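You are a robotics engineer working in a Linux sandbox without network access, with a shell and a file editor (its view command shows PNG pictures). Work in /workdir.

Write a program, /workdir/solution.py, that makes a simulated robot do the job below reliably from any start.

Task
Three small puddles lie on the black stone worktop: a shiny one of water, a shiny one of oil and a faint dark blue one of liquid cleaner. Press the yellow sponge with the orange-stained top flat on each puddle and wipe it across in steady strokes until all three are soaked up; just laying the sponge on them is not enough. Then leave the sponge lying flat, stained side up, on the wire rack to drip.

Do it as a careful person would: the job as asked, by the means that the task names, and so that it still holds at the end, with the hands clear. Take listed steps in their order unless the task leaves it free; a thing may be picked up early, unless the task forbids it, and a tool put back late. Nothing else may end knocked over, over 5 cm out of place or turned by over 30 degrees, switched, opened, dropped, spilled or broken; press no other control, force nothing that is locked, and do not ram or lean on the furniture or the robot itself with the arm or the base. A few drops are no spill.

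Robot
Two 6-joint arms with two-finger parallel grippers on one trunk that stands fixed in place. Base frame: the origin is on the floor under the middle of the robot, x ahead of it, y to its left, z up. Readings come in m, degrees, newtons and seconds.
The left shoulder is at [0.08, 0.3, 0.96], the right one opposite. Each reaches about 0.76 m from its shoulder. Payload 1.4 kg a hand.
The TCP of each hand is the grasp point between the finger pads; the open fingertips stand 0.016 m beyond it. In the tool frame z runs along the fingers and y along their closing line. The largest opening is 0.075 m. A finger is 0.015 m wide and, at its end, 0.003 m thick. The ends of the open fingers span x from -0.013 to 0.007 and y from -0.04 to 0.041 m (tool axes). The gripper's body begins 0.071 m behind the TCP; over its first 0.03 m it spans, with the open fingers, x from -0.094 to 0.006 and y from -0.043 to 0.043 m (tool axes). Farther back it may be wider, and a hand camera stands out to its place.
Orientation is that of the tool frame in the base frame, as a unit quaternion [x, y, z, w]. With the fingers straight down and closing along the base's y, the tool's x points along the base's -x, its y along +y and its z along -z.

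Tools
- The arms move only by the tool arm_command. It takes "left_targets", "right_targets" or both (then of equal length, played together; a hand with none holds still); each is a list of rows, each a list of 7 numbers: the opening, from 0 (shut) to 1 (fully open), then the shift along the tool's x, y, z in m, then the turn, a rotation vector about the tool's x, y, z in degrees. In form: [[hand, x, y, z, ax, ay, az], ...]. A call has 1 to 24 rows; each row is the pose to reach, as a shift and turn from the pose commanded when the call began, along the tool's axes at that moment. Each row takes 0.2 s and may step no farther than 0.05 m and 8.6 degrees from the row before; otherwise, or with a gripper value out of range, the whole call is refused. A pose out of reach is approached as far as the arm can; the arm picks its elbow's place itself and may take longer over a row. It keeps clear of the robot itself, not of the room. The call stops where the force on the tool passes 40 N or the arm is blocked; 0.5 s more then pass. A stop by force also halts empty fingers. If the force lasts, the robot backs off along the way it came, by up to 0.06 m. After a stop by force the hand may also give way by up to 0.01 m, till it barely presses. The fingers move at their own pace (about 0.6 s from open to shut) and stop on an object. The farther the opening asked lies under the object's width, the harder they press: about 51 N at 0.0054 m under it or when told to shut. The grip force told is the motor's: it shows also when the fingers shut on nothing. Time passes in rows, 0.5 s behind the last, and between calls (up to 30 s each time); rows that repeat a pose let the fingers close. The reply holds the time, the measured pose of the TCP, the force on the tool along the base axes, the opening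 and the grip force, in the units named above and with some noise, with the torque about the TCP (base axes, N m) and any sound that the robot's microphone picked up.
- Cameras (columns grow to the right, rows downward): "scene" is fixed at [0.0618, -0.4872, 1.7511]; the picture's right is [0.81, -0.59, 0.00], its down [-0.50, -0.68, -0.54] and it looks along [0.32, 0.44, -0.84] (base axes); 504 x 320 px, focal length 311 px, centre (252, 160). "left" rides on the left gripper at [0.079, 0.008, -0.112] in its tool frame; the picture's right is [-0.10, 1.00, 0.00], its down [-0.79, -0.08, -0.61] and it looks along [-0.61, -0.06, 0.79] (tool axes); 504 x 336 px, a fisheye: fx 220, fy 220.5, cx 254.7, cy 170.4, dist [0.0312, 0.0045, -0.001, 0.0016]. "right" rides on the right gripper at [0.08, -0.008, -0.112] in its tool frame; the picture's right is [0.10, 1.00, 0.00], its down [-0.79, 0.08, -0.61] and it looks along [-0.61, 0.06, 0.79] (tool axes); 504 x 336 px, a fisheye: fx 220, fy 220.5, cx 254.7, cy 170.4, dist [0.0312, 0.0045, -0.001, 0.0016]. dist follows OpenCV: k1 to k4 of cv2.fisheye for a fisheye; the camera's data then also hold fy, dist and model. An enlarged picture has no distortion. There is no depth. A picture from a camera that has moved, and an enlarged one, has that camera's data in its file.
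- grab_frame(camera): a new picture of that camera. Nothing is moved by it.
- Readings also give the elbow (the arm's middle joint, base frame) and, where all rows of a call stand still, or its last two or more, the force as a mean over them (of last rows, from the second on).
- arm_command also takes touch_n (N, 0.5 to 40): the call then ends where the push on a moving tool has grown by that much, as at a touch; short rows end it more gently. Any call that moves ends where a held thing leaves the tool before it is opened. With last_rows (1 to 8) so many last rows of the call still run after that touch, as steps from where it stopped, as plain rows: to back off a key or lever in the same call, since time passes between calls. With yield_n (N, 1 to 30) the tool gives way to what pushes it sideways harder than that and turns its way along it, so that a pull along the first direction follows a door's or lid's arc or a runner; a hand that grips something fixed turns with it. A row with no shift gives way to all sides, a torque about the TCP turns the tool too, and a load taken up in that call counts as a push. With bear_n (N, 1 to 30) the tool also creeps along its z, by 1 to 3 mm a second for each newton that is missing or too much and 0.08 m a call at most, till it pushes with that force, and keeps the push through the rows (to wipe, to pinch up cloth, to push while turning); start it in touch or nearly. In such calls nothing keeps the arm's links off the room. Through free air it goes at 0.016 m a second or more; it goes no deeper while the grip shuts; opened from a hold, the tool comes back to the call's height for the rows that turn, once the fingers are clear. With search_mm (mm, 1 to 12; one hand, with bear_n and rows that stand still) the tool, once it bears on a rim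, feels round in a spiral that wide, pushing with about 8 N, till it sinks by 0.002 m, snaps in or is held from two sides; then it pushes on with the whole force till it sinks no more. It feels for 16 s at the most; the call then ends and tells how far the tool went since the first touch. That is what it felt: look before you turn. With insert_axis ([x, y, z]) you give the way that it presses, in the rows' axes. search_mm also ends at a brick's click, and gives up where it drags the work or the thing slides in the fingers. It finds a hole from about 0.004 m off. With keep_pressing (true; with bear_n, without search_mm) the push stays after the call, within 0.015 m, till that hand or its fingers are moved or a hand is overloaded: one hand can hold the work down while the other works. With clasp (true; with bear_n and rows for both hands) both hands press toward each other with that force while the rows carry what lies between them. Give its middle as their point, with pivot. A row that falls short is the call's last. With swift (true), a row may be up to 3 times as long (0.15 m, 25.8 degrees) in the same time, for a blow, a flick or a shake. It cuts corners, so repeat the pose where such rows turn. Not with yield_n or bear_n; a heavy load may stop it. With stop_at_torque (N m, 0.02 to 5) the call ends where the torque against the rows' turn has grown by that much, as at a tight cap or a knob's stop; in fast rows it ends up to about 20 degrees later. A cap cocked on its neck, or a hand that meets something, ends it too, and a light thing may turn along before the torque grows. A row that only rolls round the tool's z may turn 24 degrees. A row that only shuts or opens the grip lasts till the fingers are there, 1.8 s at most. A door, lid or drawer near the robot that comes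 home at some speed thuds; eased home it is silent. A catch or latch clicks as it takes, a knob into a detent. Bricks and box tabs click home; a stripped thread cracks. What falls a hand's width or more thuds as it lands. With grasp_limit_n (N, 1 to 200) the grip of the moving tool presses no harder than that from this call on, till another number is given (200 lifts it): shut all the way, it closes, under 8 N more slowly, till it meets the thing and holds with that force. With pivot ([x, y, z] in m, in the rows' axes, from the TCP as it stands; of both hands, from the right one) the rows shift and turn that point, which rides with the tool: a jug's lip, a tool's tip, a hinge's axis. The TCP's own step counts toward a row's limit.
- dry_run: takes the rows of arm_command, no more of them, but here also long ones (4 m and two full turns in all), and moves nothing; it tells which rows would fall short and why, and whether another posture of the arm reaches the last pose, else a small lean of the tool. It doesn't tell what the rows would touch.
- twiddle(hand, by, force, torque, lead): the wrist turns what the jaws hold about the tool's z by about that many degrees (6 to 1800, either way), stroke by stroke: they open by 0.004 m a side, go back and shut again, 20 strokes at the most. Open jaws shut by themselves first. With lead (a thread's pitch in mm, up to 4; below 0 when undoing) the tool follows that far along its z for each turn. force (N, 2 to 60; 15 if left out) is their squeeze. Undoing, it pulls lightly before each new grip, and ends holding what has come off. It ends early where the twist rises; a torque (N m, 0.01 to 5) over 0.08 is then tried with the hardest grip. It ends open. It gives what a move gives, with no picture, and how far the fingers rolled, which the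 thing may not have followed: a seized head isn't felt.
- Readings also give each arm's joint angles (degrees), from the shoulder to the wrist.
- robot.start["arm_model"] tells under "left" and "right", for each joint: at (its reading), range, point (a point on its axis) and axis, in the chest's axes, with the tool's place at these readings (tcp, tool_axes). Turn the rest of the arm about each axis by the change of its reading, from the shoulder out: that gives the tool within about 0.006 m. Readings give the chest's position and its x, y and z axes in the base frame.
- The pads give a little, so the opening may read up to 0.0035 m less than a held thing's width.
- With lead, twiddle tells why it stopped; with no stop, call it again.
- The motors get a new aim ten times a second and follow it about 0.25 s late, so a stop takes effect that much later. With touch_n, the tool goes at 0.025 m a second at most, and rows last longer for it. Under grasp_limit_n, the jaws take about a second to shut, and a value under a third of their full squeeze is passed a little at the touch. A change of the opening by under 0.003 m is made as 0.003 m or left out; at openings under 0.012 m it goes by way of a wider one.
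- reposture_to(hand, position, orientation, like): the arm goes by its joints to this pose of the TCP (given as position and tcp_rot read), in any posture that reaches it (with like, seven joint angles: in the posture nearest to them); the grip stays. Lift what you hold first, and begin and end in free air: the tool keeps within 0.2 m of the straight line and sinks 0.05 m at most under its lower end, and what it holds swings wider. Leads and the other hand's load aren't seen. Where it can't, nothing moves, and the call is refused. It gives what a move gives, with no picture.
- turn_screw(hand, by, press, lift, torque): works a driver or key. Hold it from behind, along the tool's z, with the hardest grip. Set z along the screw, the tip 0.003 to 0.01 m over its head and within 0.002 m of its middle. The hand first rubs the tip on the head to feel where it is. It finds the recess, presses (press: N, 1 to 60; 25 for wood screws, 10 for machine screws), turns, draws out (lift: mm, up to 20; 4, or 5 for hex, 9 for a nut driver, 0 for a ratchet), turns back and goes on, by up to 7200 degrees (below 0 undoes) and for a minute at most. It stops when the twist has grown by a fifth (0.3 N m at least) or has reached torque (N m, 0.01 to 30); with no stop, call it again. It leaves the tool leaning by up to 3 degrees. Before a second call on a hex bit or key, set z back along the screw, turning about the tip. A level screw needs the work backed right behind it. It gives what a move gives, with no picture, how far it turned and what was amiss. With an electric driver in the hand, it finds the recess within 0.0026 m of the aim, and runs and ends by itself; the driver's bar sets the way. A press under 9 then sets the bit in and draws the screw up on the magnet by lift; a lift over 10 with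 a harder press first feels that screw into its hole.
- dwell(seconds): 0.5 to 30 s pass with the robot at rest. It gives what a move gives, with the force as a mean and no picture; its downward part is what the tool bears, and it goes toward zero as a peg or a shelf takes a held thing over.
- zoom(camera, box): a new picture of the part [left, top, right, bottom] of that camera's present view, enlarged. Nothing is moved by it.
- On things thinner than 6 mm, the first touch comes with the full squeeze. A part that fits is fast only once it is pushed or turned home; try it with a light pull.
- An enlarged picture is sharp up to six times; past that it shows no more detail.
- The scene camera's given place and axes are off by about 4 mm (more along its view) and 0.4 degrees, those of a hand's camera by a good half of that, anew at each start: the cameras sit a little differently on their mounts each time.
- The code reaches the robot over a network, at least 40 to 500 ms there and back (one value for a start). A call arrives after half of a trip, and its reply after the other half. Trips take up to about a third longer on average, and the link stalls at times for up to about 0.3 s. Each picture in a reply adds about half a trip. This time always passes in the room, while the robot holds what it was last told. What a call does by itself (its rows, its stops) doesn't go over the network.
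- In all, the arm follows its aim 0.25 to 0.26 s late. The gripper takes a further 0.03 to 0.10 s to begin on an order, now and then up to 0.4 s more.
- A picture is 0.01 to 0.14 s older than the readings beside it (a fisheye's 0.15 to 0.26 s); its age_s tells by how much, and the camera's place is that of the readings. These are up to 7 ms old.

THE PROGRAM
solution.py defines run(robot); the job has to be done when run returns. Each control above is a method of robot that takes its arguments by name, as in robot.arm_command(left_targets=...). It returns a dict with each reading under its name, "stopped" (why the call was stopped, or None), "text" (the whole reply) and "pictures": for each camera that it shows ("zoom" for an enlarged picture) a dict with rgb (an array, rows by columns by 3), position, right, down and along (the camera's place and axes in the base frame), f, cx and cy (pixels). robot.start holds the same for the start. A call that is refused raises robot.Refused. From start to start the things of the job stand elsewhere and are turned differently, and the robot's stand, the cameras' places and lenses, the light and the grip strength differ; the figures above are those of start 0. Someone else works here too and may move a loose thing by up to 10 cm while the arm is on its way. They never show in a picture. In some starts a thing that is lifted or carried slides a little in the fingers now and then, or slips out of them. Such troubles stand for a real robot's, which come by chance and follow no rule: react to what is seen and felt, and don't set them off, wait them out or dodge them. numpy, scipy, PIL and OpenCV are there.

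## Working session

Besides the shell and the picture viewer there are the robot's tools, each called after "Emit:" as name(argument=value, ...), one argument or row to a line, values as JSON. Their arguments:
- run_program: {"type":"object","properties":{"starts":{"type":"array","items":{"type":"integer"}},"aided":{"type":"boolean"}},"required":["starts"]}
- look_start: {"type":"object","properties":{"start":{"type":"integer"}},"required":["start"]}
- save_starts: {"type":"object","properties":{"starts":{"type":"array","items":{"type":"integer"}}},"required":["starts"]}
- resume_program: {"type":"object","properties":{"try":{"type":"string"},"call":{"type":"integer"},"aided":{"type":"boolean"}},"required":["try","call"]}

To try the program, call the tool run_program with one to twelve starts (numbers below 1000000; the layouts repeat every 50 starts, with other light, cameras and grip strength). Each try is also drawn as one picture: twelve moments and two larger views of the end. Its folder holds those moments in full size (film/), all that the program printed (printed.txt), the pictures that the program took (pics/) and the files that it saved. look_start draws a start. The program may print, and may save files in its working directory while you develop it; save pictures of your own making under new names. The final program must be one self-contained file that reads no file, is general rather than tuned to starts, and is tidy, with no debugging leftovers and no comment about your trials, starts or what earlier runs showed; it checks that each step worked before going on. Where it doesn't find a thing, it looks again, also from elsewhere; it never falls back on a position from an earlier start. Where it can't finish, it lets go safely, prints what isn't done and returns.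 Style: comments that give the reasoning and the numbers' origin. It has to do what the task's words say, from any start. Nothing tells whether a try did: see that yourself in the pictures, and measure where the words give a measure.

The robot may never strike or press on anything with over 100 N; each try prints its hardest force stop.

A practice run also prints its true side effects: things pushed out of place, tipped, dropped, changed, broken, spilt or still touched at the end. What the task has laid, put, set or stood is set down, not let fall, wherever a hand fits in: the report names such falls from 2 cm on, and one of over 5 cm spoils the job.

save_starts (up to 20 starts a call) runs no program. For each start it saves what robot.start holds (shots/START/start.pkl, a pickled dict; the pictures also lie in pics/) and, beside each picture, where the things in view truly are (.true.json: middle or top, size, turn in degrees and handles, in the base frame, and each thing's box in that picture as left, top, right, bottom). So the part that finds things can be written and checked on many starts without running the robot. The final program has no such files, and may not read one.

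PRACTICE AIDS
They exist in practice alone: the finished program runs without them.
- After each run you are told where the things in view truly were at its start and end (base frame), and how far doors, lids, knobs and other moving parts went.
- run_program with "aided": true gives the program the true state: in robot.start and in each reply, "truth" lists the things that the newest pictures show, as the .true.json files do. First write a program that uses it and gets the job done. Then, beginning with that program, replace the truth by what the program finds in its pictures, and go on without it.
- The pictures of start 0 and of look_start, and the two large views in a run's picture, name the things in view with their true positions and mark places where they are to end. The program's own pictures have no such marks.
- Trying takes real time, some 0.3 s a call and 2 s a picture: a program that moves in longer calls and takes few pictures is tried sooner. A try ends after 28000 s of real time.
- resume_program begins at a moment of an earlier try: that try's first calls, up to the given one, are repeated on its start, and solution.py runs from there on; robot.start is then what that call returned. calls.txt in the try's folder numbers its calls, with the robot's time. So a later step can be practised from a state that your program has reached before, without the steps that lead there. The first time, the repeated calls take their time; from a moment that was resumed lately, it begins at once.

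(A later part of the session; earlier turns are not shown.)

```bash
cd /workdir/dev; wc -l parts/*; cat build.sh final.sh; cat parts/a_base.py
```

```text
  252 parts/a_base.py
  174 parts/b_sponge.py
  119 parts/c_map.py
  102 parts/d_puddle.py
   34 parts/dev.py
  164 parts/e_scene.py
  179 parts/f_grip.py
  339 parts/g_job.py
 1363 total
cd /workdir/dev; cat parts/a_base.py parts/dev.py parts/b_sponge.py parts/c_map.py parts/d_puddle.py parts/e_scene.py parts/f_grip.py parts/g_job.py $@ > ../solution.py; python -c "import ast;ast.parse(open('../solution.py').read())"
cd /workdir/dev; cat parts/a_base.py parts/b_sponge.py parts/c_map.py parts/d_puddle.py parts/e_scene.py parts/f_grip.py parts/g_job.py | grep -v '# DEV' > ../solution.py; python -c "import ast;ast.parse(open('../solution.py').read())"; wc -l ../solution.py; awk 'length>120' ../solution.py
"""Wipes three puddles off a worktop with a sponge and leaves the sponge on the wire rack.

1. Find the rack, the sponge and the puddles. A puddle counts where two cameras agree on it.
2. Take the sponge by its long sides, guided by the hand's camera. If the arm can't take it
   where it lies, first bring it nearer.
3. Press it down and draw it over each puddle in straight, overlapping strokes.
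4. Put it back, look at the worktop again and wipe up whatever is left.
5. Lay it on the rack, stand back and check how it lies.

Lengths are in metres and angles in degrees, in the base frame unless said otherwise.
A heading is a turn about the vertical from the base's x; the sponge's is that of its long axis.
"""

import contextlib
import itertools

import cv2
import numpy as np
from scipy import ndimage
from scipy.optimize import least_squares, minimize
from scipy.spatial.transform import Rotation

# Measured sizes of the things; where they stand is found anew in the pictures.
TABLE = 0.900                             # height of the worktop
SPONGE = np.array([0.094, 0.064, 0.034])  # length, width, thickness
RACK = np.array([0.38, 0.26, 0.018])      # length, width, height

OPENING = 0.075  # the gripper's widest, from the robot's description
HOLDING = 3.0    # N of grip force, half of what the squeezed foam gives; with less, the fingers are empty
UP = np.array([0.0, 0.0, 1.0])


class Setback(Exception):
    """A step didn't work: let go, look again and try anew."""


class GiveUp(Exception):
    """Trying anew won't help."""


# ---------------------------------------------------------------- geometry


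def turn(axis, degrees):
    return Rotation.from_euler(axis, degrees, degrees=True).as_matrix()


def spin(vector):
    return Rotation.from_rotvec(vector, degrees=True).as_matrix()


def spin_of(rot):
    return Rotation.from_matrix(rot).as_rotvec(degrees=True)


def unit(heading):
    return turn("z", heading)[:, 0]


def heading_of(rot):
    """Heading of the sponge or of the tool, read from the y axis, which both keep about level."""
    return np.degrees(np.arctan2(-rot[0, 1], rot[1, 1]))


def folded(heading, to, period=180):
    """Of the headings that are alike for a symmetric thing, the one nearest to `to`."""
    return (heading - to + period / 2) % period - period / 2 + to


def tool_rotation(heading, tilt):
    """Fingers tilted from straight down towards the heading, closing across it."""
    return turn("z", heading) @ turn("y", -tilt) @ np.diag([-1.0, 1.0, -1.0])


def box_corners(centre, half, heading=0):
    signs = np.array(list(itertools.product((-1, 1), repeat=3)))
    return centre + (signs * half) @ turn("z", heading).T


def sponge_corners(centre, heading):
    return box_corners(centre, SPONGE / 2, heading)


def project(picture, points):
    """Pixel (column, row) of each point, in a plain or a fisheye picture."""
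    ray = np.asarray(points, float) - picture["position"]
    x, y, z = ray @ picture["right"], ray @ picture["down"], ray @ picture["along"]
    if picture.get("model") == "fisheye":
        r = np.hypot(x, y) + 1e-12
        theta = np.arctan2(r, z)
        scale = theta * (1 + sum(k * theta ** (2 * i + 2) for i, k in enumerate(picture["dist"]))) / r
    else:
        scale = 1 / np.maximum(z, 1e-3)
    fy = picture.get("fy", picture["f"])
    return np.stack([picture["cx"] + picture["f"] * x * scale, picture["cy"] + fy * y * scale], -1)


def along_ray(picture, points, height):
    """Where the camera's rays through the points meet a level plane."""
    ray = points - picture["position"]
    return picture["position"] + ray * (height - picture["position"][2]) / ray[..., 2:]


# ---------------------------------------------------------------- the arms


class Linkage:
    """An arm's geometry, from the robot's own model, to tell beforehand what the arm can reach.

    The first joint swings a plane in which shoulder, elbow and wrist bend; the last two joints
    yaw and roll the tool. The model lists seven joints, of which the third stays at zero.
    """

    def __init__(self, start, hand):
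        model = start["arm_model"][hand]
        point = np.array(model["point"]) + start["chest position"]
        axis = np.array(model["axis"])
        self.range = np.array(model["range"])[[1, 3, 4, 5, 6]]
        self.base = point[0] * [1, 1, 0]
        self.shoulder_out = np.linalg.norm((point[1] - point[0])[:2])
        self.shoulder_z = point[1][2]
        upper, fore = point[3] - point[1], point[4] - point[3]
        self.upper, self.fore = np.linalg.norm(upper), np.linalg.norm(fore)
        self.elbow_zero = model["at"][3] - np.degrees(np.arccos(upper @ fore / self.upper / self.fore))
        wrist = point[6] + axis[6] * ((point[5] - point[6]) @ axis[6])
        self.wrist_link = np.linalg.norm(wrist - point[4])
        self.wrist_in_tool = np.array(model["tool_axes"]) @ (wrist - model["tcp"] - start["chest position"])

    def solve(self, pos, rot):
        """How far the arm is from full stretch at this pose, and its joint angles from the shoulder on."""
        wrist = pos + rot @ self.wrist_in_tool
        out = (wrist - self.base) * [1, 1, 0]
        radius = np.linalg.norm(out)
        out /= radius
        side, z = np.cross(UP, out), rot[:, 2]
        yaw = np.arcsin(np.clip(z @ side, -1, 1))
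        pitch = np.arctan2(z @ out, -z[2])
        r = radius - self.wrist_link * np.sin(pitch) - self.shoulder_out
        h = wrist[2] + self.wrist_link * np.cos(pitch) - self.shoulder_z
        span = np.hypot(r, h)
        bend = np.arccos(np.clip((span**2 - self.upper**2 - self.fore**2) / (2 * self.upper * self.fore), -1, 1))
        shoulder = np.arctan2(r, h) - np.arctan2(self.fore * np.sin(bend), self.upper + self.fore * np.cos(bend))
        level = side - z * (z @ side)
        roll = np.arctan2(np.cross(level, rot[:, 1]) @ z, level @ rot[:, 1])
        shoulder, elbow = np.degrees(shoulder), np.degrees(bend) + self.elbow_zero
        joints = [shoulder, elbow, 180 - np.degrees(pitch) - shoulder - elbow, 90 - np.degrees(yaw), np.degrees(roll)]
        return self.upper + self.fore - span, np.array(joints)

    def spare(self, pos, rot):
        """Reach left over at this pose; a degree from a joint's limit counts as 2 mm."""
        slack, joints = self.solve(pos, rot)
        return min(slack, 0.002 * np.min(np.minimum(joints - self.range[:, 0], self.range[:, 1] - joints)))


class Arm:
    """One arm, moved by poses in the base frame. `pos` and `rot` are as read, `aim_*` as commanded."""

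    def __init__(self, robot, hand):
        self.robot, self.hand = robot, hand
        self.linkage = Linkage(robot.start, hand)
        self.outward = 1 if hand == "left" else -1
        self.opening = 1.0
        self.camera_offset = 0.0  # how far the camera sees its own fingers off to the side
        self.drift = np.zeros(3)  # how far this hand sees things from where the scene camera does
        self.last_drift = np.zeros(3)  # the same at the last look, even if that wasn't believed
        self.read(robot.start)
        self.aim_pos, self.aim_rot = self.pos, self.rot

    def read(self, reply):
        self.reply = reply; self.force = np.array(reply[self.hand + "_wrist_force"]); self.width = reply[self.hand + "_grip_width"]  # DEV
        self.pos = np.array(reply[self.hand + "_position"])
        self.rot = Rotation.from_quat(reply[self.hand + "_tcp_rot"]).as_matrix()
        self.grip_force = reply[self.hand + "_gripper_force"]

    def bearing(self, pos):
        x, y, _ = pos - self.linkage.base
        return np.degrees(np.arctan2(y, x))

    def steps_through(self, poses, speed):
        """Poses for rows of 0.2 s along straight lines; 7 degrees a row stays under the limit of 8.6."""
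        steps = []
        last_pos, last_rot = self.aim_pos, self.aim_rot
        for pos, rot in poses:
            # A row out of reach would leave the commanded pose unknown, so stay 2 mm short of full stretch.
            pos = pos - unit(self.bearing(pos)) * max(0, 0.002 - self.linkage.solve(pos, rot)[0])
            shift, twist = pos - last_pos, spin_of(last_rot.T @ rot)
            count = int(np.ceil(max(np.linalg.norm(shift) / (0.2 * speed), np.linalg.norm(twist) / 7, 1e-6)))
            steps += [(last_pos + shift * k, last_rot @ spin(twist * k)) for k in np.linspace(0, 1, count + 1)[1:]]
            last_pos, last_rot = pos, rot
        return steps

    def follow(self, poses, speed=0.2, settle=0, **options):
        """Goes through the poses and rests for `settle` rows. False if the robot reports its load lost."""
        steps = self.steps_through(poses, speed)
        steps += [steps[-1] if steps else (self.aim_pos, self.aim_rot)] * settle
        for first in range(0, len(steps), 24):  # a call takes 24 rows at most
            chunk = steps[first:first + 24]
            rows = [np.r_[self.opening, self.aim_rot.T @ (pos - self.aim_pos), spin_of(self.aim_rot.T @ rot)].tolist()
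                    for pos, rot in chunk]
            reply = self.robot.arm_command(**{self.hand + "_targets": rows}, **options)
            self.read(reply)
            self.aim_pos, self.aim_rot = chunk[-1]
            show(self)  # DEV
            if "out of reach" in reply["text"]: log("SHORT", [l for l in reply["text"].splitlines() if "out of reach" in l])  # DEV
            # Falling short isn't reported as a stop. With a degree counted as 4 mm, the soft joints
            # alone leave the tool up to 25 mm off its aim, and up to 10 cm while it presses and drags.
            gap = np.linalg.norm(self.pos - self.aim_pos) + 0.004 * np.linalg.norm(spin_of(self.rot.T @ self.aim_rot))
            fell_short = "out of reach" in reply["text"] and gap > (0.12 if "bear_n" in options else 0.03)
            if reply["stopped"] or fell_short:
                self.aim_pos, self.aim_rot = self.pos, self.rot
                if "left the tool" in (reply["stopped"] or ""):
                    return False
                raise Setback(f"the {self.hand} arm " + ("fell short" if fell_short else "ran into something"))
        return True

    def move(self, pos, rot=None, **options):
        self.follow([(pos, self.aim_rot if rot is None else rot)], **options)

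    def set_opening(self, width):
        self.opening = width / OPENING
        self.follow([], settle=3)  # 0.6 s, the fingers' time for their whole way

    def holds(self):
        """Whether the fingers press on something. A grip that has just given way gets a second to close again."""
        if self.grip_force < HOLDING:
            self.follow([], settle=5)
        return self.grip_force >= HOLDING

    def hold_height(self, height):
        """Goes by the height read, since the joints' friction leaves the tool up to 15 mm off its aim."""
        for _ in range(4):
            if abs(height - self.pos[2]) > 0.005:
                self.move(self.aim_pos + (height - self.pos[2]) * UP, speed=0.08)

    def release(self):
        """Opens, and draws the fingers up and a little back, away from the sponge's far end."""
        self.set_opening(OPENING)
        self.move(self.aim_pos + 0.06 * UP - 0.015 * unit(heading_of(self.aim_rot)), speed=0.08)

    def swing_to(self, bearing):
        """Swings round the shoulder, drawn in and 14 cm up, clear of the worktop and of the other arm."""
        now = self.bearing(self.aim_pos)
        bearings = np.linspace(now, bearing, 2 + int(abs(bearing - now) / 25))
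        self.follow([(self.linkage.base + 0.28 * unit(b) + (TABLE + 0.14) * UP, tool_rotation(b, 12))
                     for b in bearings], speed=0.22)

    def stand_back(self):
        """Rises straight up from the worktop, then swings aside, out of the scene camera's way."""
        if self.pos[2] < TABLE + 0.09:
            self.move(self.aim_pos + (TABLE + 0.10 - self.pos[2]) * UP, speed=0.12)
        if abs(self.bearing(self.aim_pos) - 70 * self.outward) > 1:
            self.swing_to(70 * self.outward)
```

```bash
cd /workdir/dev; cat parts/b_sponge.py parts/c_map.py
```

```text
# ---------------------------------------------------------------- the sponge in a picture


def sponge_shape(radius=0.006, bevel=0.002):
    """Points whose hull is the sponge: a box with rounded corners and bevelled edges."""
    core = SPONGE / 2 - [radius, radius, bevel]
    rounding = [[(radius - inset) * np.cos(a), (radius - inset) * np.sin(a), inset]
                for inset in (0, bevel) for a in np.radians([0, 30, 60, 90])]
    return np.vstack([box_corners(0, core + offset) for offset in rounding])


def blurred(image, sigma):
    return cv2.GaussianBlur(image.astype(np.float32), (0, 0), sigma)


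def disc(size):
    return cv2.getStructuringElement(cv2.MORPH_ELLIPSE, (int(size) | 1,) * 2)


def pixels_per_metre(picture, point):
    return picture["f"] / ((point - picture["position"]) @ picture["along"])


def sponge_colours(rgb, blur):
    """How strongly each pixel shows one of the sponge's colours (0 if none), and whether that is yellow.

    The foam's yellow and the top's orange and green all lack blue, which stone and wire don't.
    Yellow has to be purer, because the foam casts a yellow glow on the stone round it.
    """
    red, green, blue = np.moveaxis(blurred(rgb, blur), -1, 0)
    bright = np.maximum(red, green)
    chroma = np.where(bright > blue, bright - np.minimum(red, blue), 0)
    yellow = (green > 0.74 * red) & (green < 1.1 * red)
    return chroma * (chroma > np.maximum(25, np.where(yellow, 0.34, 0.25) * bright)), yellow


def sponge_mask(picture, centre):
    """The sponge's silhouette near the expected centre, or None."""
    px = pixels_per_metre(picture, centre)
    chroma, yellow = sponge_colours(picture["rgb"], max(0.6, 0.0004 * px))
    u, v = project(picture, centre)
    rows, cols = np.indices(chroma.shape)
    near = (np.hypot(cols - u, rows - v) < SPONGE[0] / 2 * px) & (chroma > 0)
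    if near.sum() < 0.0005 * px**2:  # a tenth of the top
        return None
    # Set by the sponge's own colour, the level suits any light and leaves out its dim mirror image.
    mask = chroma > np.where(yellow, 0.45, 0.3) * np.percentile(chroma[near], 70)
    # Drop wires and specks (2 mm), bridge the dark seam under the top (7 mm), cut off tails (8 mm).
    mask = cv2.morphologyEx(mask.astype(np.uint8), cv2.MORPH_OPEN, disc(0.002 * px))
    mask = ndimage.binary_fill_holes(cv2.morphologyEx(mask, cv2.MORPH_CLOSE, disc(0.007 * px)))
    labels, count = ndimage.label(cv2.morphologyEx(mask.astype(np.uint8), cv2.MORPH_OPEN, disc(0.008 * px)))
    if count == 0:
        return None
    return labels == 1 + np.argmax(ndimage.sum(near, labels, np.arange(1, count + 1)))


def outward_normals(hull):
    normal = (np.roll(hull, -1, 0) - hull)[:, ::-1] * [1, -1]
    return normal / (np.linalg.norm(normal, axis=1, keepdims=True) + 1e-9)


def colour_edges(colourful, hull, reach, count):
    """At `count` places round a hull, the point within `reach` pixels where colour fades most steeply."""
    along = np.r_[0, np.cumsum(np.linalg.norm(np.roll(hull, -1, 0) - hull, axis=1))]
    at = np.linspace(0, along[-1], count, endpoint=False)
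    start = np.stack([np.interp(at, along, np.r_[line, line[0]]) for line in hull.T], -1)
    normal = outward_normals(hull)[np.searchsorted(along, at, "right") - 1]
    rays = start[:, None] + normal[:, None] * np.arange(-reach, reach, 0.25)[:, None]
    profile = ndimage.map_coordinates(colourful, [rays[..., 1] - 0.5, rays[..., 0] - 0.5], order=1, cval=np.nan)
    whole = np.isfinite(profile).all(1)
    return rays[whole, np.argmin(np.gradient(profile[whole], axis=1), 1)]


def fit_sponge(picture, mask, centre, rot, spread):
    """Fits the sponge's shape to its outline, first to the mask's and then to the exact colour edges.

    `spread` is how far the pose may stray from the one given: three shifts and three turns.
    Returns the centre, the rotation and the share of the outline that fits within 1.5 mm.
    """
    shape, px, count = sponge_shape(), pixels_per_metre(picture, centre), 120
    origin = np.full(6, 10.0)  # away from zero, since the solver's steps are relative to the values

    def pose(x):
        x = (x - origin) * spread
        return centre + x[:3], spin(x[3:]) @ rot

    def hull_at(x):
        middle, axes = pose(x)
        return cv2.convexHull(project(picture, middle + shape @ axes.T).astype(np.float32))[:, 0].astype(float)

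    def gaps(x, edge):
        hull = hull_at(x)
        normal = outward_normals(hull)
        return (edge @ normal.T - np.sum(hull * normal, 1)).max(1) / px

    def improve(x, edge, tolerance):
        def misfit(x):
            gap = gaps(x, edge) / tolerance  # weighed by its logarithm, a hidden stretch does little harm
            return np.r_[0.5 * np.sign(gap) * np.sqrt(np.log1p(gap**2)), x - origin]
        return least_squares(misfit, x, diff_step=1e-3, max_nfev=25).x

    contours, _ = cv2.findContours(mask.astype(np.uint8), cv2.RETR_EXTERNAL, cv2.CHAIN_APPROX_NONE)
    edge = max(contours, key=len)[:, 0]
    edge = edge[np.all((edge > 0) & (edge < np.array(mask.shape[::-1]) - 1), axis=1)] + 0.5
    x = improve(origin, edge[::1 + len(edge) // count], 0.004)
    colourful = np.sqrt(np.ptp(blurred(picture["rgb"], max(1.0, 0.0005 * px)), axis=-1) + 10)
    for reach in (0.007, 0.004, 0.003):
        edge = colour_edges(colourful, hull_at(x), reach * px, count)
        x = improve(x, edge, reach / 4)
    return *pose(x), np.sum(np.abs(gaps(x, edge)) < 0.0015) / count


def sampled(picture, image, points):
    """An image's values where the picture shows a grid of points."""
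    return cv2.remap(image.astype(np.float32), project(picture, points).astype(np.float32) - 0.5, None, cv2.INTER_CUBIC)


def stain_is_up(picture, mask, centre, rot):
    """Whether the upper face is more orange than the sides: the stain's hue lies about 12 degrees under the foam's."""
    corners = project(picture, centre + box_corners(SPONGE[2] / 2 * UP, SPONGE / 2 * [1, 1, 0]) @ rot.T)
    top = cv2.fillConvexPoly(np.zeros(mask.shape, np.uint8), cv2.convexHull(corners.astype(np.int32)), 1) > 0
    red, green, blue = np.moveaxis(blurred(picture["rgb"], 1), -1, 0)
    hue = np.degrees(np.arctan2(np.sqrt(3) * (green - blue), 2 * red - green - blue))
    log("  hue step", np.median(hue[mask & ~top]) - np.median(hue[mask & top]))  # DEV
    return np.median(hue[mask & top]) < np.median(hue[mask & ~top]) - 2


def slopes(picture, image, line, way, steps):
    """How steeply an image changes along `way`, at each of the steps from each point of a line."""
    return np.gradient(sampled(picture, image, line[:, None] + steps[:, None] * way), axis=1)


def finger_offset(picture, pos, rot):
    """How far to the side a hand's camera sees its own open fingers, since it sits askew on its mount."""
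    steps = np.arange(-0.007, 0.0071, 0.00025)
    z = np.arange(-0.03, 0.012, 0.001)
    offsets = []
    for y in (-OPENING / 2, OPENING / 2):
        edge = pos + np.c_[0.65 * z - 0.016, np.full_like(z, y), z] @ rot.T  # a finger's slanted inner edge
        slope = np.linalg.norm(slopes(picture, picture["rgb"], edge, rot[:, 1], steps), axis=-1)
        offsets.append(steps[np.argmax(np.median(slope, axis=0))])
    return np.mean(offsets) if np.ptp(offsets) < 0.004 else 0.0  # only if both fingers tell the same


def fit_end(picture, centre, rot):
    """The sponge's centre as a hand's camera sees it from close behind, within 16 mm of the one given.

    From there the fingers and the mirror image spoil the outline, but the near end's yellow face is
    clear. Its two sides give the sideways place and, by their distance, the range; the seam
    under the top, 8 mm above the middle, gives the height.
    """
    red, green, blue = np.moveaxis(np.log(blurred(picture["rgb"], 0.8) + 8), -1, 0)
    foam = np.minimum(red, green)
    steps = np.arange(-0.016, 0.0161, 0.00025)
    seam = np.array([-SPONGE[0] / 2, 0, 0.008])

    def edge(image, middle, half, way):
        line = centre + (middle + np.linspace(-1, 1, 15)[:, None] * half) @ rot.T
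        slope = np.median(slopes(picture, image, line, rot @ way, steps), axis=0)
        slope *= ndimage.gaussian_filter1d(slope, 16) < 0  # a fall has to last 4 mm, unlike the shadow under the foam
        STRENGTH.append(round(float(-slope.min()), 3))  # DEV
        if slope.min() > -0.012:  # the foam's edges fall by 0.03 to 0.1 a step, the stone's veins by under 0.01
            raise Setback("the sponge isn't in front of the hand's camera")
        return steps[np.argmin(slope)]

    up = edge(foam, seam, [0, 0.015, 0], UP)
    # The sides are sought in the middle of the foam, 5 mm in from the end, where the rounded corners end.
    right, left = (edge(foam - blue, seam + [0.005, side * SPONGE[1] / 2, up - 0.011], 0.007 * UP, [0, side, 0])
                   for side in (-1, 1))
    seen = centre + rot @ (seam + [0, (left - right) / 2, up])
    scale = SPONGE[1] / (SPONGE[1] + left + right)
    return picture["position"] + (seen - picture["position"]) * scale - rot @ seam


# ---------------------------------------------------------------- the worktop from above

PITCH = 0.001                                   # cell of the top views, so their sizes in cells are millimetres
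AREA = np.array([[0.30, 0.88], [-0.44, 0.46]])  # x and y range searched: a little more than the arms can reach


def map_points(height=TABLE):
    xs, ys = (np.arange(low, high, PITCH) for low, high in AREA)
    return np.stack([*np.meshgrid(xs, ys, indexing="ij"), np.full((len(xs), len(ys)), height)], -1)


def top_view(pictures, points):
    """The colour that the pictures show at each point, blended over their borders, and where they show any."""
    total, weight = np.zeros(points.shape, np.float32), np.zeros(points.shape[:2], np.float32)
    for picture in pictures:
        pixel = project(picture, points).astype(np.float32) - 0.5
        inside = np.minimum(pixel, np.array(picture["rgb"].shape[1::-1]) - 1 - pixel).min(-1).clip(0, 20)
        total += inside[..., None] * cv2.remap(picture["rgb"], pixel, None, cv2.INTER_LINEAR)
        weight += inside
    return total / np.maximum(weight, 1e-6)[..., None], weight > 0


def brightness(rgb):
    """On a log scale, so that differences don't depend on the light; the 8 tames the grain in the dark."""
    return np.log(rgb.mean(-1) + 8)


def pattern(rgb, seen):
    """Joints, veins and puddles' edges, clipped so that a glare counts no more than they do."""
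    detail = blurred(brightness(rgb), 3) - blurred(brightness(rgb), 12)
    return np.tanh(detail / 0.1) * ndimage.binary_erosion(seen, iterations=12)


def camera_error(pictures, reference):
    """The turn by which a hand camera's pose is misread, found by matching the scene camera's top view."""
    points = map_points()
    own = pattern(*top_view(pictures, points))
    camera = pictures[0]["position"]
    wanted = (pattern(reference.rgb, reference.covered) * reference.stone)[::5, ::5]
    rays = points[::5, ::5][wanted != 0] - camera
    wanted = wanted[wanted != 0]

    def mismatch(error):
        places = along_ray(pictures[0], camera + rays @ spin(error).T, TABLE)[:, :2]
        return -wanted @ ndimage.map_coordinates(own, ((places - AREA[:, 0]) / PITCH).T, order=1)

    # The robot's description allows for 6 degrees.
    coarse = min(itertools.product(range(-6, 7), range(-6, 7), (-4, 0, 4)), key=mismatch)
    options = {"initial_simplex": coarse + np.eye(4, 3), "xatol": 0.05}
    log("aligned", minimize(mismatch, coarse, method="Nelder-Mead", options=options).x)  # DEV
    return spin(minimize(mismatch, coarse, method="Nelder-Mead", options=options).x)


class Rack:
    """The wire rack, by the middle of its top and the heading of its long side."""

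    def __init__(self, centre, heading):
        self.centre, self.heading = centre, heading
        self.axes = turn("z", heading)

    def corners(self):
        return box_corners(self.centre - RACK[2] / 2 * UP, RACK / 2, self.heading)

    def inset(self, points):
        """How far points lie inside the rack's outline; negative outside."""
        local = (points - self.centre) @ self.axes
        return (RACK[:2] / 2 - np.abs(local[..., :2])).min(-1)

    def overlap(self, centre, heading):
        """How far a sponge at this place reaches over the rack; negative if it is clear of it."""
        return self.inset(sponge_corners(centre, heading)).max()

    def props(self, centre, heading):
        """Whether a sponge at this place leans on the rim, by more than the 6 mm of its rounded corner."""
        return self.inset(centre) <= 0 and self.overlap(centre, heading) > 0.006

    def resting(self, centre, heading):
        """Height of the middle, and rotation, of a sponge that lies at this place."""
        if not self.props(centre, heading):
            return TABLE + RACK[2] * (self.inset(centre) > 0) + SPONGE[2] / 2, turn("z", heading)
        local = (centre - self.centre) @ self.axes
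        side = np.argmax(np.abs(local[:2]) - RACK[:2] / 2)
        outward = self.axes[:, side] * np.sign(local[side])
        extent = ((sponge_corners(centre, heading) - centre) @ outward).max()
        slope = np.arctan2(RACK[2], extent - self.inset(centre))
        lean = spin(np.cross(UP, outward) * np.degrees(slope))
        return TABLE + extent * np.sin(slope) + SPONGE[2] / 2 * np.cos(slope), lean @ turn("z", heading)


def find_rack(pictures):
    """The rack-sized rectangle that is best filled with parallel wires, or None."""
    view, seen = top_view(pictures, map_points(TABLE + RACK[2] - 0.0045))  # the rim's middle lies that much lower
    grey = blurred(brightness(view), 0.7)
    # A wire is under 7 mm wide and 40 % brighter than the stone; the gaps between wires are under 15 mm.
    wire = grey - cv2.morphologyEx(grey, cv2.MORPH_OPEN, np.ones((7, 7))) > 0.35
    grid = cv2.morphologyEx(wire.astype(np.uint8), cv2.MORPH_CLOSE, disc(15))
    # With their angle doubled, the slopes of parallel wires add up, while those of creases cancel out.
    down, across = np.gradient(grey)
    doubled = (down + 1j * across) ** 2
    lined = ndimage.gaussian_filter(doubled / (np.abs(doubled) + 0.003), 12)
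    grid = np.where(seen, grid * np.clip(np.abs(lined) / 0.15, 0, 1) - 0.5, 0).astype(np.float32)
    main = np.degrees(np.angle(np.sum((lined**2)[grid > 0]))) / 4
    size = np.round(RACK[1::-1] / PITCH).astype(int)
    side = int(np.hypot(*grid.shape))
    best, rack = 0.15, None  # a whole rack scores about 0.5, bare stone under 0
    for heading in (main, main + 90):
        axes = turn("z", -heading)[:2, :2]
        to_map = np.c_[axes, (np.array(grid.shape[::-1]) - axes @ (side, side)) / 2]
        square = cv2.warpAffine(grid, to_map, (side, side), flags=cv2.WARP_INVERSE_MAP)
        inner, outer = (cv2.boxFilter(square, -1, box.tolist(), normalize=False, borderType=cv2.BORDER_CONSTANT)
                        for box in (size, size + 30))
        _, score, _, at = cv2.minMaxLoc((2 * inner - outer) / size.prod())  # wires within, none just outside
        if score > best:
            middle = AREA[:, 0] + PITCH * (to_map @ [*at, 1])[::-1]
            best, rack = score, Rack(np.r_[middle, TABLE + RACK[2]], heading)
    log("rack", *([rack.centre, rack.heading, best] if rack else []))  # DEV
    return rack
```

```bash
cd /workdir/dev; cat parts/d_puddle.py parts/e_scene.py parts/dev.py
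```

```text
# ---------------------------------------------------------------- the puddles

# The least step in its sign (see View) by which a liquid has to stand out from the stone round it:
# about 40 % of the step that it usually makes, and above the stone's own mottling.
LIQUIDS = {"water": 0.12, "oil": 0.025, "cleaner": 0.12}
UNSEEN = -9.0  # below any sign's value, so it sorts first


def circle(radius, count):
    angles = 2 * np.pi * np.arange(count) / count
    return np.round(radius / PITCH * np.c_[np.cos(angles), np.sin(angles)]).astype(int)


class View:
    """One camera's top view of the worktop, with a sign of each liquid in each cell."""

    def __init__(self, pictures, things):
        self.points = map_points()
        self.rgb, self.covered = top_view(pictures, self.points)
        smooth = blurred(cv2.medianBlur(self.rgb.round().astype(np.uint8), 9), 2)  # without specks and joints
        red, green, blue = np.moveaxis(np.log(smooth + 8), -1, 0)
        light = (red + green + blue) / 3
        self.redness = red - green
        # Water is paler than the stone, oil yellower and a little darker, and the cleaner bluer.
        self.signs = {"water": light, "oil": (red + 2 * green) / 3 - blue - 0.1 * light, "cleaner": blue - red}
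        # Things hide the stone behind them, and their mirror images tint it in front of them.
        hidden = np.zeros(light.shape, np.uint8)
        for corners in things:
            flat = along_ray(pictures[0], np.vstack([corners, corners * [1, 1, -1] + 2 * TABLE * UP]), TABLE)
            cells = ((flat[:, :2] - AREA[:, 0]) / PITCH)[:, ::-1].astype(np.int32)
            cv2.fillConvexPoly(hidden, cv2.convexHull(cells), 1)
        seen = self.covered & (cv2.dilate(hidden, np.ones((9, 9))) == 0)
        # Tape, cups and glare are over 2.5 times as bright as the stone; no puddle is.
        self.stone = seen & (light < np.percentile(light[seen], 25) + np.log(2.5))

    def near(self, cell, radius):
        return np.linalg.norm(self.points - self.points[cell], axis=-1) < radius

    def samples(self, liquid, rows, cols):
        """Sorted signs within and round a puddle at these cells; the puddles measure 6 to 9 cm across."""
        pad = 60
        signs = np.pad(np.where(self.stone, self.signs[liquid], UNSEEN), pad, constant_values=UNSEEN)
        within = np.vstack([circle(0.008, 6), circle(0.016, 10), circle(0.022, 14)])
        return [np.sort(signs[np.add.outer(rows + pad, ring[:, 0]), np.add.outer(cols + pad, ring[:, 1])], -1)
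                for ring in (within, circle(0.052, 36))]

    def spots(self, liquid):
        """All that looks like a puddle of this liquid."""
        rows, cols = np.mgrid[:self.stone.shape[0]:3, :self.stone.shape[1]:3]
        within, around = self.samples(liquid, rows, cols)
        # Three quarters of the inside have to beat nearly all of the ring, half of which has to be in view.
        score = np.where(around[..., 18] > UNSEEN, within[..., 7] - around[..., -5], UNSEEN)
        peaks = (score == ndimage.maximum_filter(score, 21)) & (score > LIQUIDS[liquid])
        spots = [Spot(self, liquid, *peak) for peak in zip(score[peaks], zip(rows[peaks], cols[peaks]))]
        # A puddle covers well over 10 cm2, and none is redder than the stone, as an orange thing's mirror image is.
        return [spot for spot in spots if len(spot.points) * PITCH**2 > 0.001 and np.median(self.redness[spot.wet])
                < np.median(self.redness[self.stone & self.near(spot.cell, 0.1)]) + 0.1]


class Spot:
    """A puddle as one view shows it."""

    def __init__(self, view, liquid, score, cell):
        self.view, self.liquid, self.score, self.cell = view, liquid, score, cell
        within, self.around = (np.median(signs[signs > UNSEEN]) for signs in view.samples(liquid, *cell))
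        self.contrast = within - self.around
        wet = (view.signs[liquid] > self.around + 0.4 * self.contrast) & view.stone & view.near(cell, 0.06)
        labels, _ = ndimage.label(ndimage.binary_opening(wet, np.ones((5, 5))))
        self.wet = np.isin(labels, labels[view.near(cell, 0.025)]) & (labels > 0)
        self.points = view.points[self.wet]

    def compare(self, later):
        """The cells that are wet in a later view from the same place, and those that can be judged at all.

        Judging by the change cancels the stone's mottling: a wet cell has kept its sign, or has
        gained it because the sponge pushed liquid there. The strokes reach 10 cm from the middle.
        """
        judged = self.view.stone & later.stone & self.view.near(self.cell, 0.1)
        ring = judged & ~self.view.near(self.cell, 0.06)
        first, now = self.view.signs[self.liquid], later.signs[self.liquid]
        now = now - (np.median((now - first)[ring]) if ring.any() else 0)  # the exposure may have changed
        change = (now - first) / self.contrast
        wet = np.where(self.wet, change > -0.3, change > 0.5) & (now > self.around + 0.5 * self.contrast)
        return wet & judged, judged


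def agreed(spots):
    """The clearest two spots that different views show at one place, or None; a glare shifts with the view."""
    pairs = [(a, b) for a, b in itertools.combinations(spots, 2)
             if a.view is not b.view and np.linalg.norm(a.points.mean(0) - b.points.mean(0)) < 0.025]
    return max(pairs, key=lambda pair: min(spot.score for spot in pair), default=None)


def remains_of(pair, later_views):
    """What is left of a puddle, in patches at least 7 mm wide."""
    wet, judged = np.swapaxes([spot.compare(later_views[spot.view]) for spot in pair], 0, 1)
    # Where the puddle lay one view will do if the other doesn't deny it; elsewhere the
    # sponge's yellow glow can pass for oil, so there it takes both.
    left = np.where(pair[0].wet | pair[1].wet, wet.any(0) & ~(judged & ~wet).any(0), wet.all(0))
    return pair[0].view.points[ndimage.binary_opening(left, np.ones((7, 7)))]


# ---------------------------------------------------------------- looking

# Where the hands look from, in turn: hand, bearing from its shoulder, distance from it, tilt.
VIEWPOINTS = [("right", 10, 0.365, 24), ("right", 31, 0.405, 28), ("left", -10, 0.365, 24), ("left", -31, 0.405, 28)]


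class Look:
    """What a camera sees from where it stands now: its whole picture and enlarged tiles of it."""

    def __init__(self, robot, camera):
        self.robot, self.camera = robot, camera
        self.whole = robot.grab_frame(camera=camera)["pictures"][camera]
        self.tiles = []
        self.error = np.eye(3)

    def corrected(self, picture):
        return {**picture, **{axis: self.error.T @ picture[axis] for axis in ("right", "down", "along")}}

    def correct(self, error):
        self.error = error
        self.whole, *self.tiles = map(self.corrected, [self.whole, *self.tiles])

    def zoom(self, pixels):
        """The enlarged box round these pixels, in a list that is empty if the box lies out of view."""
        size = self.whole["rgb"].shape[1::-1]
        low, high = (np.clip(bound(pixels, 0), 0, size).astype(int).tolist() for bound in (np.min, np.max))
        if min(np.subtract(high, low)) < 12:
            return []
        return [self.corrected(self.robot.zoom(camera=self.camera, box=low + high)["pictures"]["zoom"])]

    def close_up(self, centre, half):
        return self.zoom(project(self.whole, box_corners(centre, half)))


def orange_patches(picture):
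    """Middles of the orange patches that could be the sponge's top, the likeliest first."""
    points = map_points(TABLE + SPONGE[2])
    rgb, _ = top_view([picture], points)
    chroma, yellow = sponge_colours(rgb, 1.5)
    labels, count = ndimage.label(ndimage.binary_opening((chroma > 0.35 * rgb[..., 0]) & ~yellow, np.ones((7, 7))))
    patches = [points[labels == label] for label in range(1, count + 1)]
    # The stain covers about three quarters of the top, and most of it may be hidden.
    sizes = [len(patch) * PITCH**2 / (0.75 * SPONGE[0] * SPONGE[1]) for patch in patches]
    return [patches[i].mean(0) for i in np.argsort(np.abs(np.log(sizes))) if 0.15 < sizes[i] < 2.5]


def find_sponge(look, rack):
    """Centre and heading of the sponge, if it lies stained side up, or None."""
    spread = [0.02, 0.02, 0.01, 0.5, 0.5, 40]
    best, sponge = 0.7, None  # nine tenths of the sponge's outline fit, under two thirds of a cloth's or a cup's
    for patch in orange_patches(look.whole)[:3]:
        centre = patch - SPONGE[2] / 2 * UP
        for close in look.close_up(centre, [0.08, 0.08, 0.025]):
            mask = sponge_mask(close, centre)
            if mask is None:
                continue
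            fits = [fit_sponge(close, mask, centre, turn("z", heading), spread) for heading in (0, 60, 120)]
            centre, rot, share = max(fits, key=lambda fit: fit[2])
            # One picture gives a ray, not a depth. What the sponge rests on fixes its height and lean.
            for _ in range(2):
                height, rot = rack.resting(centre, heading_of(rot))
                centre, rot, share = fit_sponge(close, mask, along_ray(close, centre, height), rot, spread)
                centre = along_ray(close, centre, height)
            log("scene fit", centre, heading_of(rot), share, rack.props(centre, heading_of(rot)))  # DEV
            if share > best and stain_is_up(close, mask, centre, rot):
                best, sponge = share, (centre, heading_of(rot))
    return sponge


class Scene:
    """What is known of the worktop. All places are as the scene camera sees them."""

    def __init__(self, robot, arms):
        self.robot, self.arms = robot, arms
        self.overview = self.rack = self.sponge = None
        self.front = None  # the rack's near edge as first seen: the worktop reaches at least that near
        self.camera_errors = {}
        self.first_views = []

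    def things(self):
        return ([self.rack.corners()] if self.rack else []) + ([sponge_corners(*self.sponge)] if self.sponge else [])

    def stand_back(self, but=None):
        for arm in self.arms.values():
            if arm is not but:
                arm.stand_back()

    def looks(self):
        """The scene camera's last look and then, for as long as the caller asks, new ones from the hands."""
        yield self.overview
        for viewpoint in VIEWPOINTS:
            hand, bearing, distance, tilt = viewpoint
            arm = self.arms[hand]
            self.stand_back(but=arm)
            arm.opening = 1.0
            arm.swing_to(bearing)
            arm.move(arm.linkage.base + distance * unit(bearing) + (TABLE + 0.2) * UP,
                     tool_rotation(-15 * arm.outward, tilt), settle=2)
            look = Look(self.robot, hand)
            for left in (70, 235):  # the half of the picture that the fingers leave free
                look.tiles += look.zoom([(left, 0), (left + 200, 165)])
            # Reckoned once, while the puddles are there to match; the arm comes back to the same posture.
            if viewpoint not in self.camera_errors:
                self.camera_errors[viewpoint] = camera_error(look.tiles, View(self.overview.tiles, self.things()))
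            look.correct(self.camera_errors[viewpoint])
            yield look

    def survey(self):
        """Finds the rack and the sponge anew, from elsewhere too if the scene camera doesn't show them."""
        self.stand_back()
        self.overview = Look(self.robot, "scene")
        half = np.ptp(AREA, axis=1) / [4, 6]  # in 2 by 3 tiles, wires and puddles' edges are sharp
        for tile in itertools.product((1, 3), (1, 3, 5)):
            self.overview.tiles += self.overview.close_up([*AREA[:, 0] + half * tile, TABLE], [*half, 0])
        log("survey", truth_now(self.robot))  # DEV
        self.rack = self.sponge = None
        for look in self.looks():
            self.rack = self.rack or find_rack(look.tiles)
            self.sponge = self.rack and find_sponge(look, self.rack)
            if self.sponge:
                self.front = self.front or self.rack.corners()[:, 0].min()
                return self.stand_back()  # a hand that has looked would be in the other one's way
        raise GiveUp("no sponge is to be seen lying stained side up" if self.rack else "no rack is to be seen")

    def check_rack(self):
        """As long as the rack stays put, the scene camera shows its wires in the very same pixels."""
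        x, y = np.meshgrid(np.linspace(-0.5, 0.5, 120), np.linspace(-0.5, 0.5, 80), indexing="ij")
        points = self.rack.centre + (np.stack([x, y, 0 * x], -1) * RACK) @ self.rack.axes.T
        wires = []
        for picture in self.overview.whole, Look(self.robot, "scene").whole:
            grey = brightness(picture["rgb"])
            wires.append(sampled(picture, grey - blurred(grey, 2), points).reshape(3, -1))
        # The arm may hide some of the rack, so one unchanged third of it is enough.
        log("rack same", np.array([np.corrcoef(*third)[0, 1] for third in zip(*wires)]))  # DEV
        if max(np.corrcoef(*third)[0, 1] for third in zip(*wires)) < 0.5:
            raise Setback("the rack has been moved")

    def views(self):
        self.survey()
        return (View(look.tiles, self.things()) for look in self.looks())

    def find_puddles(self, liquids):
        """For each of the liquids that is found, the two spots that agree on it."""
        self.first_views, puddles = [], {}
        spots = {liquid: [] for liquid in liquids}
        for view in self.views():
            self.first_views.append(view)
            for liquid in liquids:
                spots[liquid] += view.spots(liquid)
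                puddles[liquid] = agreed(spots[liquid])
            if all(puddles.values()):
                break
        for liquid, pair in puddles.items():  # DEV
            log("puddle", liquid, [(self.first_views.index(s.view), round(float(s.score), 3), np.round(s.points.mean(0)[:2] - self.rack.centre[:2] + [0.6, 0.16], 3).tolist(), np.round(np.ptp(s.points, axis=0)[:2], 3).tolist()) for s in pair or []])  # DEV
        return {liquid: pair for liquid, pair in puddles.items() if pair}

    def still_wet(self, puddles):
        """The wet points of each puddle of which more than a few drops (1 cm2, a fiftieth) are left."""
        later_views = dict(zip(self.first_views, self.views()))
        remains = {liquid: remains_of(pair, later_views) for liquid, pair in puddles.items()}
        log("remains", {liquid: len(points) for liquid, points in remains.items()})  # DEV
        return {liquid: points for liquid, points in remains.items() if len(points) * PITCH**2 > 0.0001}
def show(s,tag=''):
    z=s.rot[:,2]; y=s.rot[:,1]; r=s.reply
    dv=Rotation.from_matrix(s.rot@s.aim_rot.T).as_rotvec(degrees=True)
    log(f"  {s.hand[0]} t={r['clock']:.1f} p={np.round(s.pos,3).tolist()} off={np.round(1000*(s.pos-s.aim_pos)).astype(int).tolist()} rot={np.round(dv).astype(int).tolist()} tilt={np.degrees(np.arccos(-z[2])):.0f} hd={np.degrees(np.arctan2(-y[0],y[1])):.0f} F={s.force.tolist()} w={s.width} gf={s.grip_force}"+(f" STOP {r['stopped']}" if r['stopped'] else ''))
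def tr(r,name='sponge'):
    for t in r.get('truth',[]):
        if t['name']==name and 'centre' in t: return t
def true_pose(t):
    c=np.array(t['corners'])[:,:2]; e=c[0]-c[1]; f=c[1]-c[2]
    if np.linalg.norm(f)>np.linalg.norm(e): e=f
    h=np.degrees(np.arctan2(e[1],e[0])); h=(h+60)%180-60
    return np.array(t['centre']),h
def zoom_at(robot,c,half,hz=0.0):
    sc=robot.start['pictures']['scene']
    uv=project(sc,[np.array(c)+[a*half,b*half,d*hz] for a in(-1,1) for b in(-1,1) for d in (-1,1)])
    box=[int(max(0,uv[:,0].min())),int(max(0,uv[:,1].min())),int(min(504,uv[:,0].max())),int(min(320,uv[:,1].max()))]
    if box[2]-box[0]<10 or box[3]-box[1]<10: return {}
    return robot.zoom(camera='scene',box=box)
def peek(robot,a,half=0.07,c=None):
    r=zoom_at(robot,a.pos if c is None else c,half,0.02); t=tr(r)
    if t: log('     truth',t['centre'],round(true_pose(t)[1],1),t['top_z'],[c[2] for c in t['corners']],'rel',np.round(np.array(t['centre'])-a.pos,4))
    return r

def log(*a):
    with open('log.txt','a') as f: print(*[np.round(np.asarray(x,float),4).tolist() if isinstance(x,(np.ndarray,float,np.floating)) else x for x in a],file=f)
def truth_now(robot,name='sponge'):
    if 'truth' not in robot.start: return ''
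    T=robot.grab_frame(camera='scene')
    if name!='sponge': return [(t['top'],t['yaw']) for t in T['truth'] if t['name']==name and 'top' in t]
    return truth_of(T)
def truth_of(T):
    t=tr(T)
    return (t['centre'],round(float(true_pose(t)[1]),1),t['top_z']) if t else None
STRENGTH=[]
```

```bash
cd /workdir/dev; cat parts/f_grip.py
```

```text
# ---------------------------------------------------------------- with the sponge in hand

# The TCP's place in the sponge's axes. The fingers' slanted ends then hold it at its middle and
# stay 6 mm above its underside, so that only foam touches the stone.
GRIP = np.array([-0.005, 0.0, 0.009])
GRIP_WIDTH = 0.034  # squeezed to half its width, the foam gives 6 to 11 N and its ends stay flat
# The tool's tilt: more of it reaches farther, but past 46 the hand's camera comes too near the worktop.
TILTS = range(34, 47, 2)
# The sponge is carried low, so that it falls little if it slips: this far above the worktop or
# the rack, which allows for its ends drooping by 6 mm and for the arm's height straying by 10.
OVER_TABLE, OVER_RACK = 0.018, 0.024
DROOP = 0.006
PRESS = 3.0  # N; enough to flatten the foam on the stone, while the drag stays within what the grip holds


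def grip_pose(centre, axes, tilt, short=0):
    """The tool's pose on a sponge with these axes, so far short of its middle; it leans sideways with the sponge."""
    heading, _, roll = Rotation.from_matrix(axes).as_euler("ZYX", degrees=True)
    return centre + axes @ (GRIP - [short, 0, 0]), turn("z", heading) @ turn("x", roll) @ tool_rotation(0, tilt)


def see_end(arm, centre, rot):
    """The sponge's centre as the hand's camera sees it now, near the one given."""
    offset = arm.camera_offset * arm.rot[:, 1]
    return fit_end(Look(arm.robot, arm.hand).whole, centre + offset, rot) - offset


class Grip:
    """The sponge in a hand.

    The arm's readings are off by millimetres and degrees, and so is the scene camera. The pose read
    at the grip, with the sponge at a place known from that camera, ties the two together.
    """

    def __init__(self, arm, scene, centre, heading):
        self.arm, self.scene = arm, scene
        self.place = centre, heading
        self.shift = arm.pos - centre - turn("z", heading) @ GRIP
        self.rot = scene.rack.resting(centre, heading)[1].T @ arm.aim_rot
        self.first_seen = self.last_seen = self.axes = None
        # How far the soft joints leave the tool behind its aim (shift, turn) under the drag of a stroke
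        # towards the robot and of one to the right. These are first guesses; each stroke measures it anew.
        self.give = [(np.array([0.028, 0.008, 0]), np.array([2, -7, -1])),
                     (np.array([0.016, 0.022, 0]), np.array([3, -5, 2]))]

    def close(self, seen, axes):
        """Shuts the fingers and notes, in the tool's axes, how the sponge sits in them."""
        arm = self.arm
        arm.set_opening(GRIP_WIDTH)
        log("gripped", arm.width, arm.grip_force, self.shift)  # DEV
        if not arm.holds():
            raise Setback("the fingers shut on nothing")
        self.first_seen = self.last_seen = arm.rot.T @ (see_end(arm, seen, axes) - arm.pos)
        self.axes = arm.rot.T @ axes

    def pose(self, centre, heading):
        """The tool's pose that has the sponge level at this place."""
        return centre + turn("z", heading) @ GRIP + self.shift, turn("z", heading) @ self.rot

    def check(self):
        """Looks whether the sponge has slid in the fingers; returns how much lower than usual it hangs."""
        arm = self.arm
        if not arm.holds():
            raise Setback("the sponge slipped out")
        self.last_seen = arm.rot.T @ (see_end(arm, arm.pos + arm.rot @ self.last_seen, arm.rot @ self.axes) - arm.pos)
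        slid = self.axes.T @ (self.last_seen - self.first_seen)
        log("slid", slid, STRENGTH[-3:])  # DEV
        if np.linalg.norm(slid) > 0.02:  # by then the fingers hold only its rim
            raise Setback("the sponge slid in the fingers")
        return max(0, -slid[2] - DROOP)

    def carry(self, poses, **options):
        """Foam that relaxes in the fingers can read as a lost load too; the grip and the camera tell which it is."""
        for _ in range(3):
            if self.arm.follow(poses, **options) and self.arm.grip_force >= HOLDING:
                return
            log("flicker")  # DEV
            self.check()
            poses = poses[-1:]
        raise Setback("the sponge keeps slipping")

    def carry_to(self, centre, heading):
        """Carries the sponge in stages, short ones over the light rack, with height and grip checked for each."""
        origin, old_heading = self.place

        def stages(length):
            shares = np.linspace(0, 1, 2 + int(np.linalg.norm(centre - origin) / length))
            return [(origin + (centre - origin) * k, old_heading + (heading - old_heading) * k) for k in shares]

        crosses = any(self.scene.rack.overlap(*place) > -0.003 for place in stages(0.02))
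        clearance = RACK[2] + OVER_RACK if crosses else OVER_TABLE
        height = TABLE + clearance + SPONGE[2] / 2 + GRIP[2] + self.shift[2]
        self.arm.hold_height(height)
        for place in stages(0.05 if crosses else 0.12)[1:]:
            self.arm.hold_height(height + self.check())
            pos, rot = self.pose(*place)
            self.carry([(np.r_[pos[:2], self.arm.aim_pos[2]], rot)], speed=0.1)
            self.place = place

    def lower(self):
        """Brings the sponge down where it is, till it rests on what lies under it."""
        height, _ = self.scene.rack.resting(*self.place)
        self.arm.hold_height(height + GRIP[2] + self.shift[2] - 0.002)

    def stroke(self, start, end, heading):
        """Presses the sponge down at `start`, draws it to `end` at a steady pace and lifts it."""
        arm = self.arm
        self.carry_to(start, heading)
        self.lower()
        pos, rot = self.pose(start, heading)
        press = {"bear_n": PRESS, "insert_axis": (rot.T @ -UP).tolist()}
        self.carry([], settle=4, **press)
        # The aim leads by what the joints give, so that the sponge stays flat and keeps to its lane.
        way = np.argmax(np.abs(end - start))
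        lag, twist = self.give[way]
        lead, eased = np.r_[pos[:2], arm.aim_pos[2]] - lag, spin(-twist) @ rot
        speed = (np.linalg.norm(lag) + np.linalg.norm(end - start)) / 4.4  # 22 rows: one call, with no halt
        self.carry([(lead, eased), (lead + end - start, eased)], speed=speed, **press)
        self.place = end, heading
        self.give[way] = (np.clip(arm.pos - arm.aim_pos, -0.04, 0.04) * [1, 1, 0],
                          np.clip(spin_of(arm.rot @ arm.aim_rot.T), -9, 9))
        pos, rot = self.pose(end, heading)
        log("stroked", start, end, arm.pos - pos)  # DEV
        if np.linalg.norm(arm.pos - pos) > 0.03:  # half the sponge's width
            raise Setback("the sponge didn't get across")
        # Pressing has lowered the robot's own aim by some 25 mm, which the lift has to make up for.
        self.carry([(np.r_[pos[:2], arm.aim_pos[2] + 0.025 + OVER_TABLE], rot)], speed=0.08)
        arm.hold_height(pos[2] + OVER_TABLE)
        # So take the aim from the reading again: after a rise, friction holds the tool about 8 mm under it.
        arm.aim_pos = arm.pos + 0.008 * UP


def plan_strokes(wet, rack, front):
    """Strokes (start, end, heading) of the sponge's middle that cover each set of wet points twice.

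    They begin on dry stone beyond a puddle and are drawn towards the robot, because the soft arm pulls
    more steadily than it pushes. The second pass reaches wider and takes up what the first pushed aside.
    """
    heading = np.clip(folded(rack.heading, 0, 90), -10, 10)  # along the rack, to get close to it
    axes = turn("z", heading)
    half_length, half_width, half_height = SPONGE / 2
    boxes = sorted((((points @ axes).min(0), (points @ axes).max(0)) for points in wet), key=lambda box: -box[1][0])
    # Other things stand beyond the farthest puddle, so the sponge's far end stays within 2 cm of it.
    # Its middle stays within 2 cm of where the worktop is known to reach.
    farthest, nearest = boxes[0][1][0] + 0.02 - half_length, front - 0.02

    def stroke(start, end):
        return axes @ [*start, TABLE + half_height], axes @ [*end, TABLE + half_height], heading

    def lanes(start, end, right, left):
        span = sorted((right + half_width, left - half_width))
        # A puddle may come within 15 mm of the rack, so the lanes may come within 3, about their own error.
        free = [y for y in np.arange(span[0], span[1] + 0.001, 0.001)
                if clears(rack, stroke((start, y), (end, y)), 0.003)]
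        # At 4 cm apart the lanes overlap by a third. They go from left to right, away from the
        # rack, so that they squeeze no liquid under its rim, where the sponge can't follow.
        spaced = np.linspace(free[-1], free[0], 1 + int(np.ceil((free[-1] - free[0]) / 0.04))) if free else []
        return [stroke((start, y), (end, y)) for y in spaced]

    first_pass, second_pass = [], []
    for (near, right, _), (far, left, _) in boxes:
        start = far + half_length + 0.003
        if start <= farthest:
            first_pass += lanes(start, max(nearest, near + 0.015), right - 0.015, left + 0.015)
        else:
            # With no room beyond it, sweep the puddle from its left; that pushes some liquid 2 cm on.
            middle = (near + far) / 2
            first_pass.append(stroke((middle, left + half_width + 0.004), (middle, right + half_width - 0.005)))
            start, right = farthest, right - 0.02
        end = min(start - 0.04, max(nearest, min(near - 0.01, start - 0.1)))  # 10 cm or more, where there is room
        second_pass += lanes(start, end, right - 0.028, left + 0.028)
    return first_pass + second_pass


def clears(rack, stroke, gap):
    start, end, heading = stroke
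    return max(rack.overlap(start, heading), rack.overlap(end, heading)) < -gap
```

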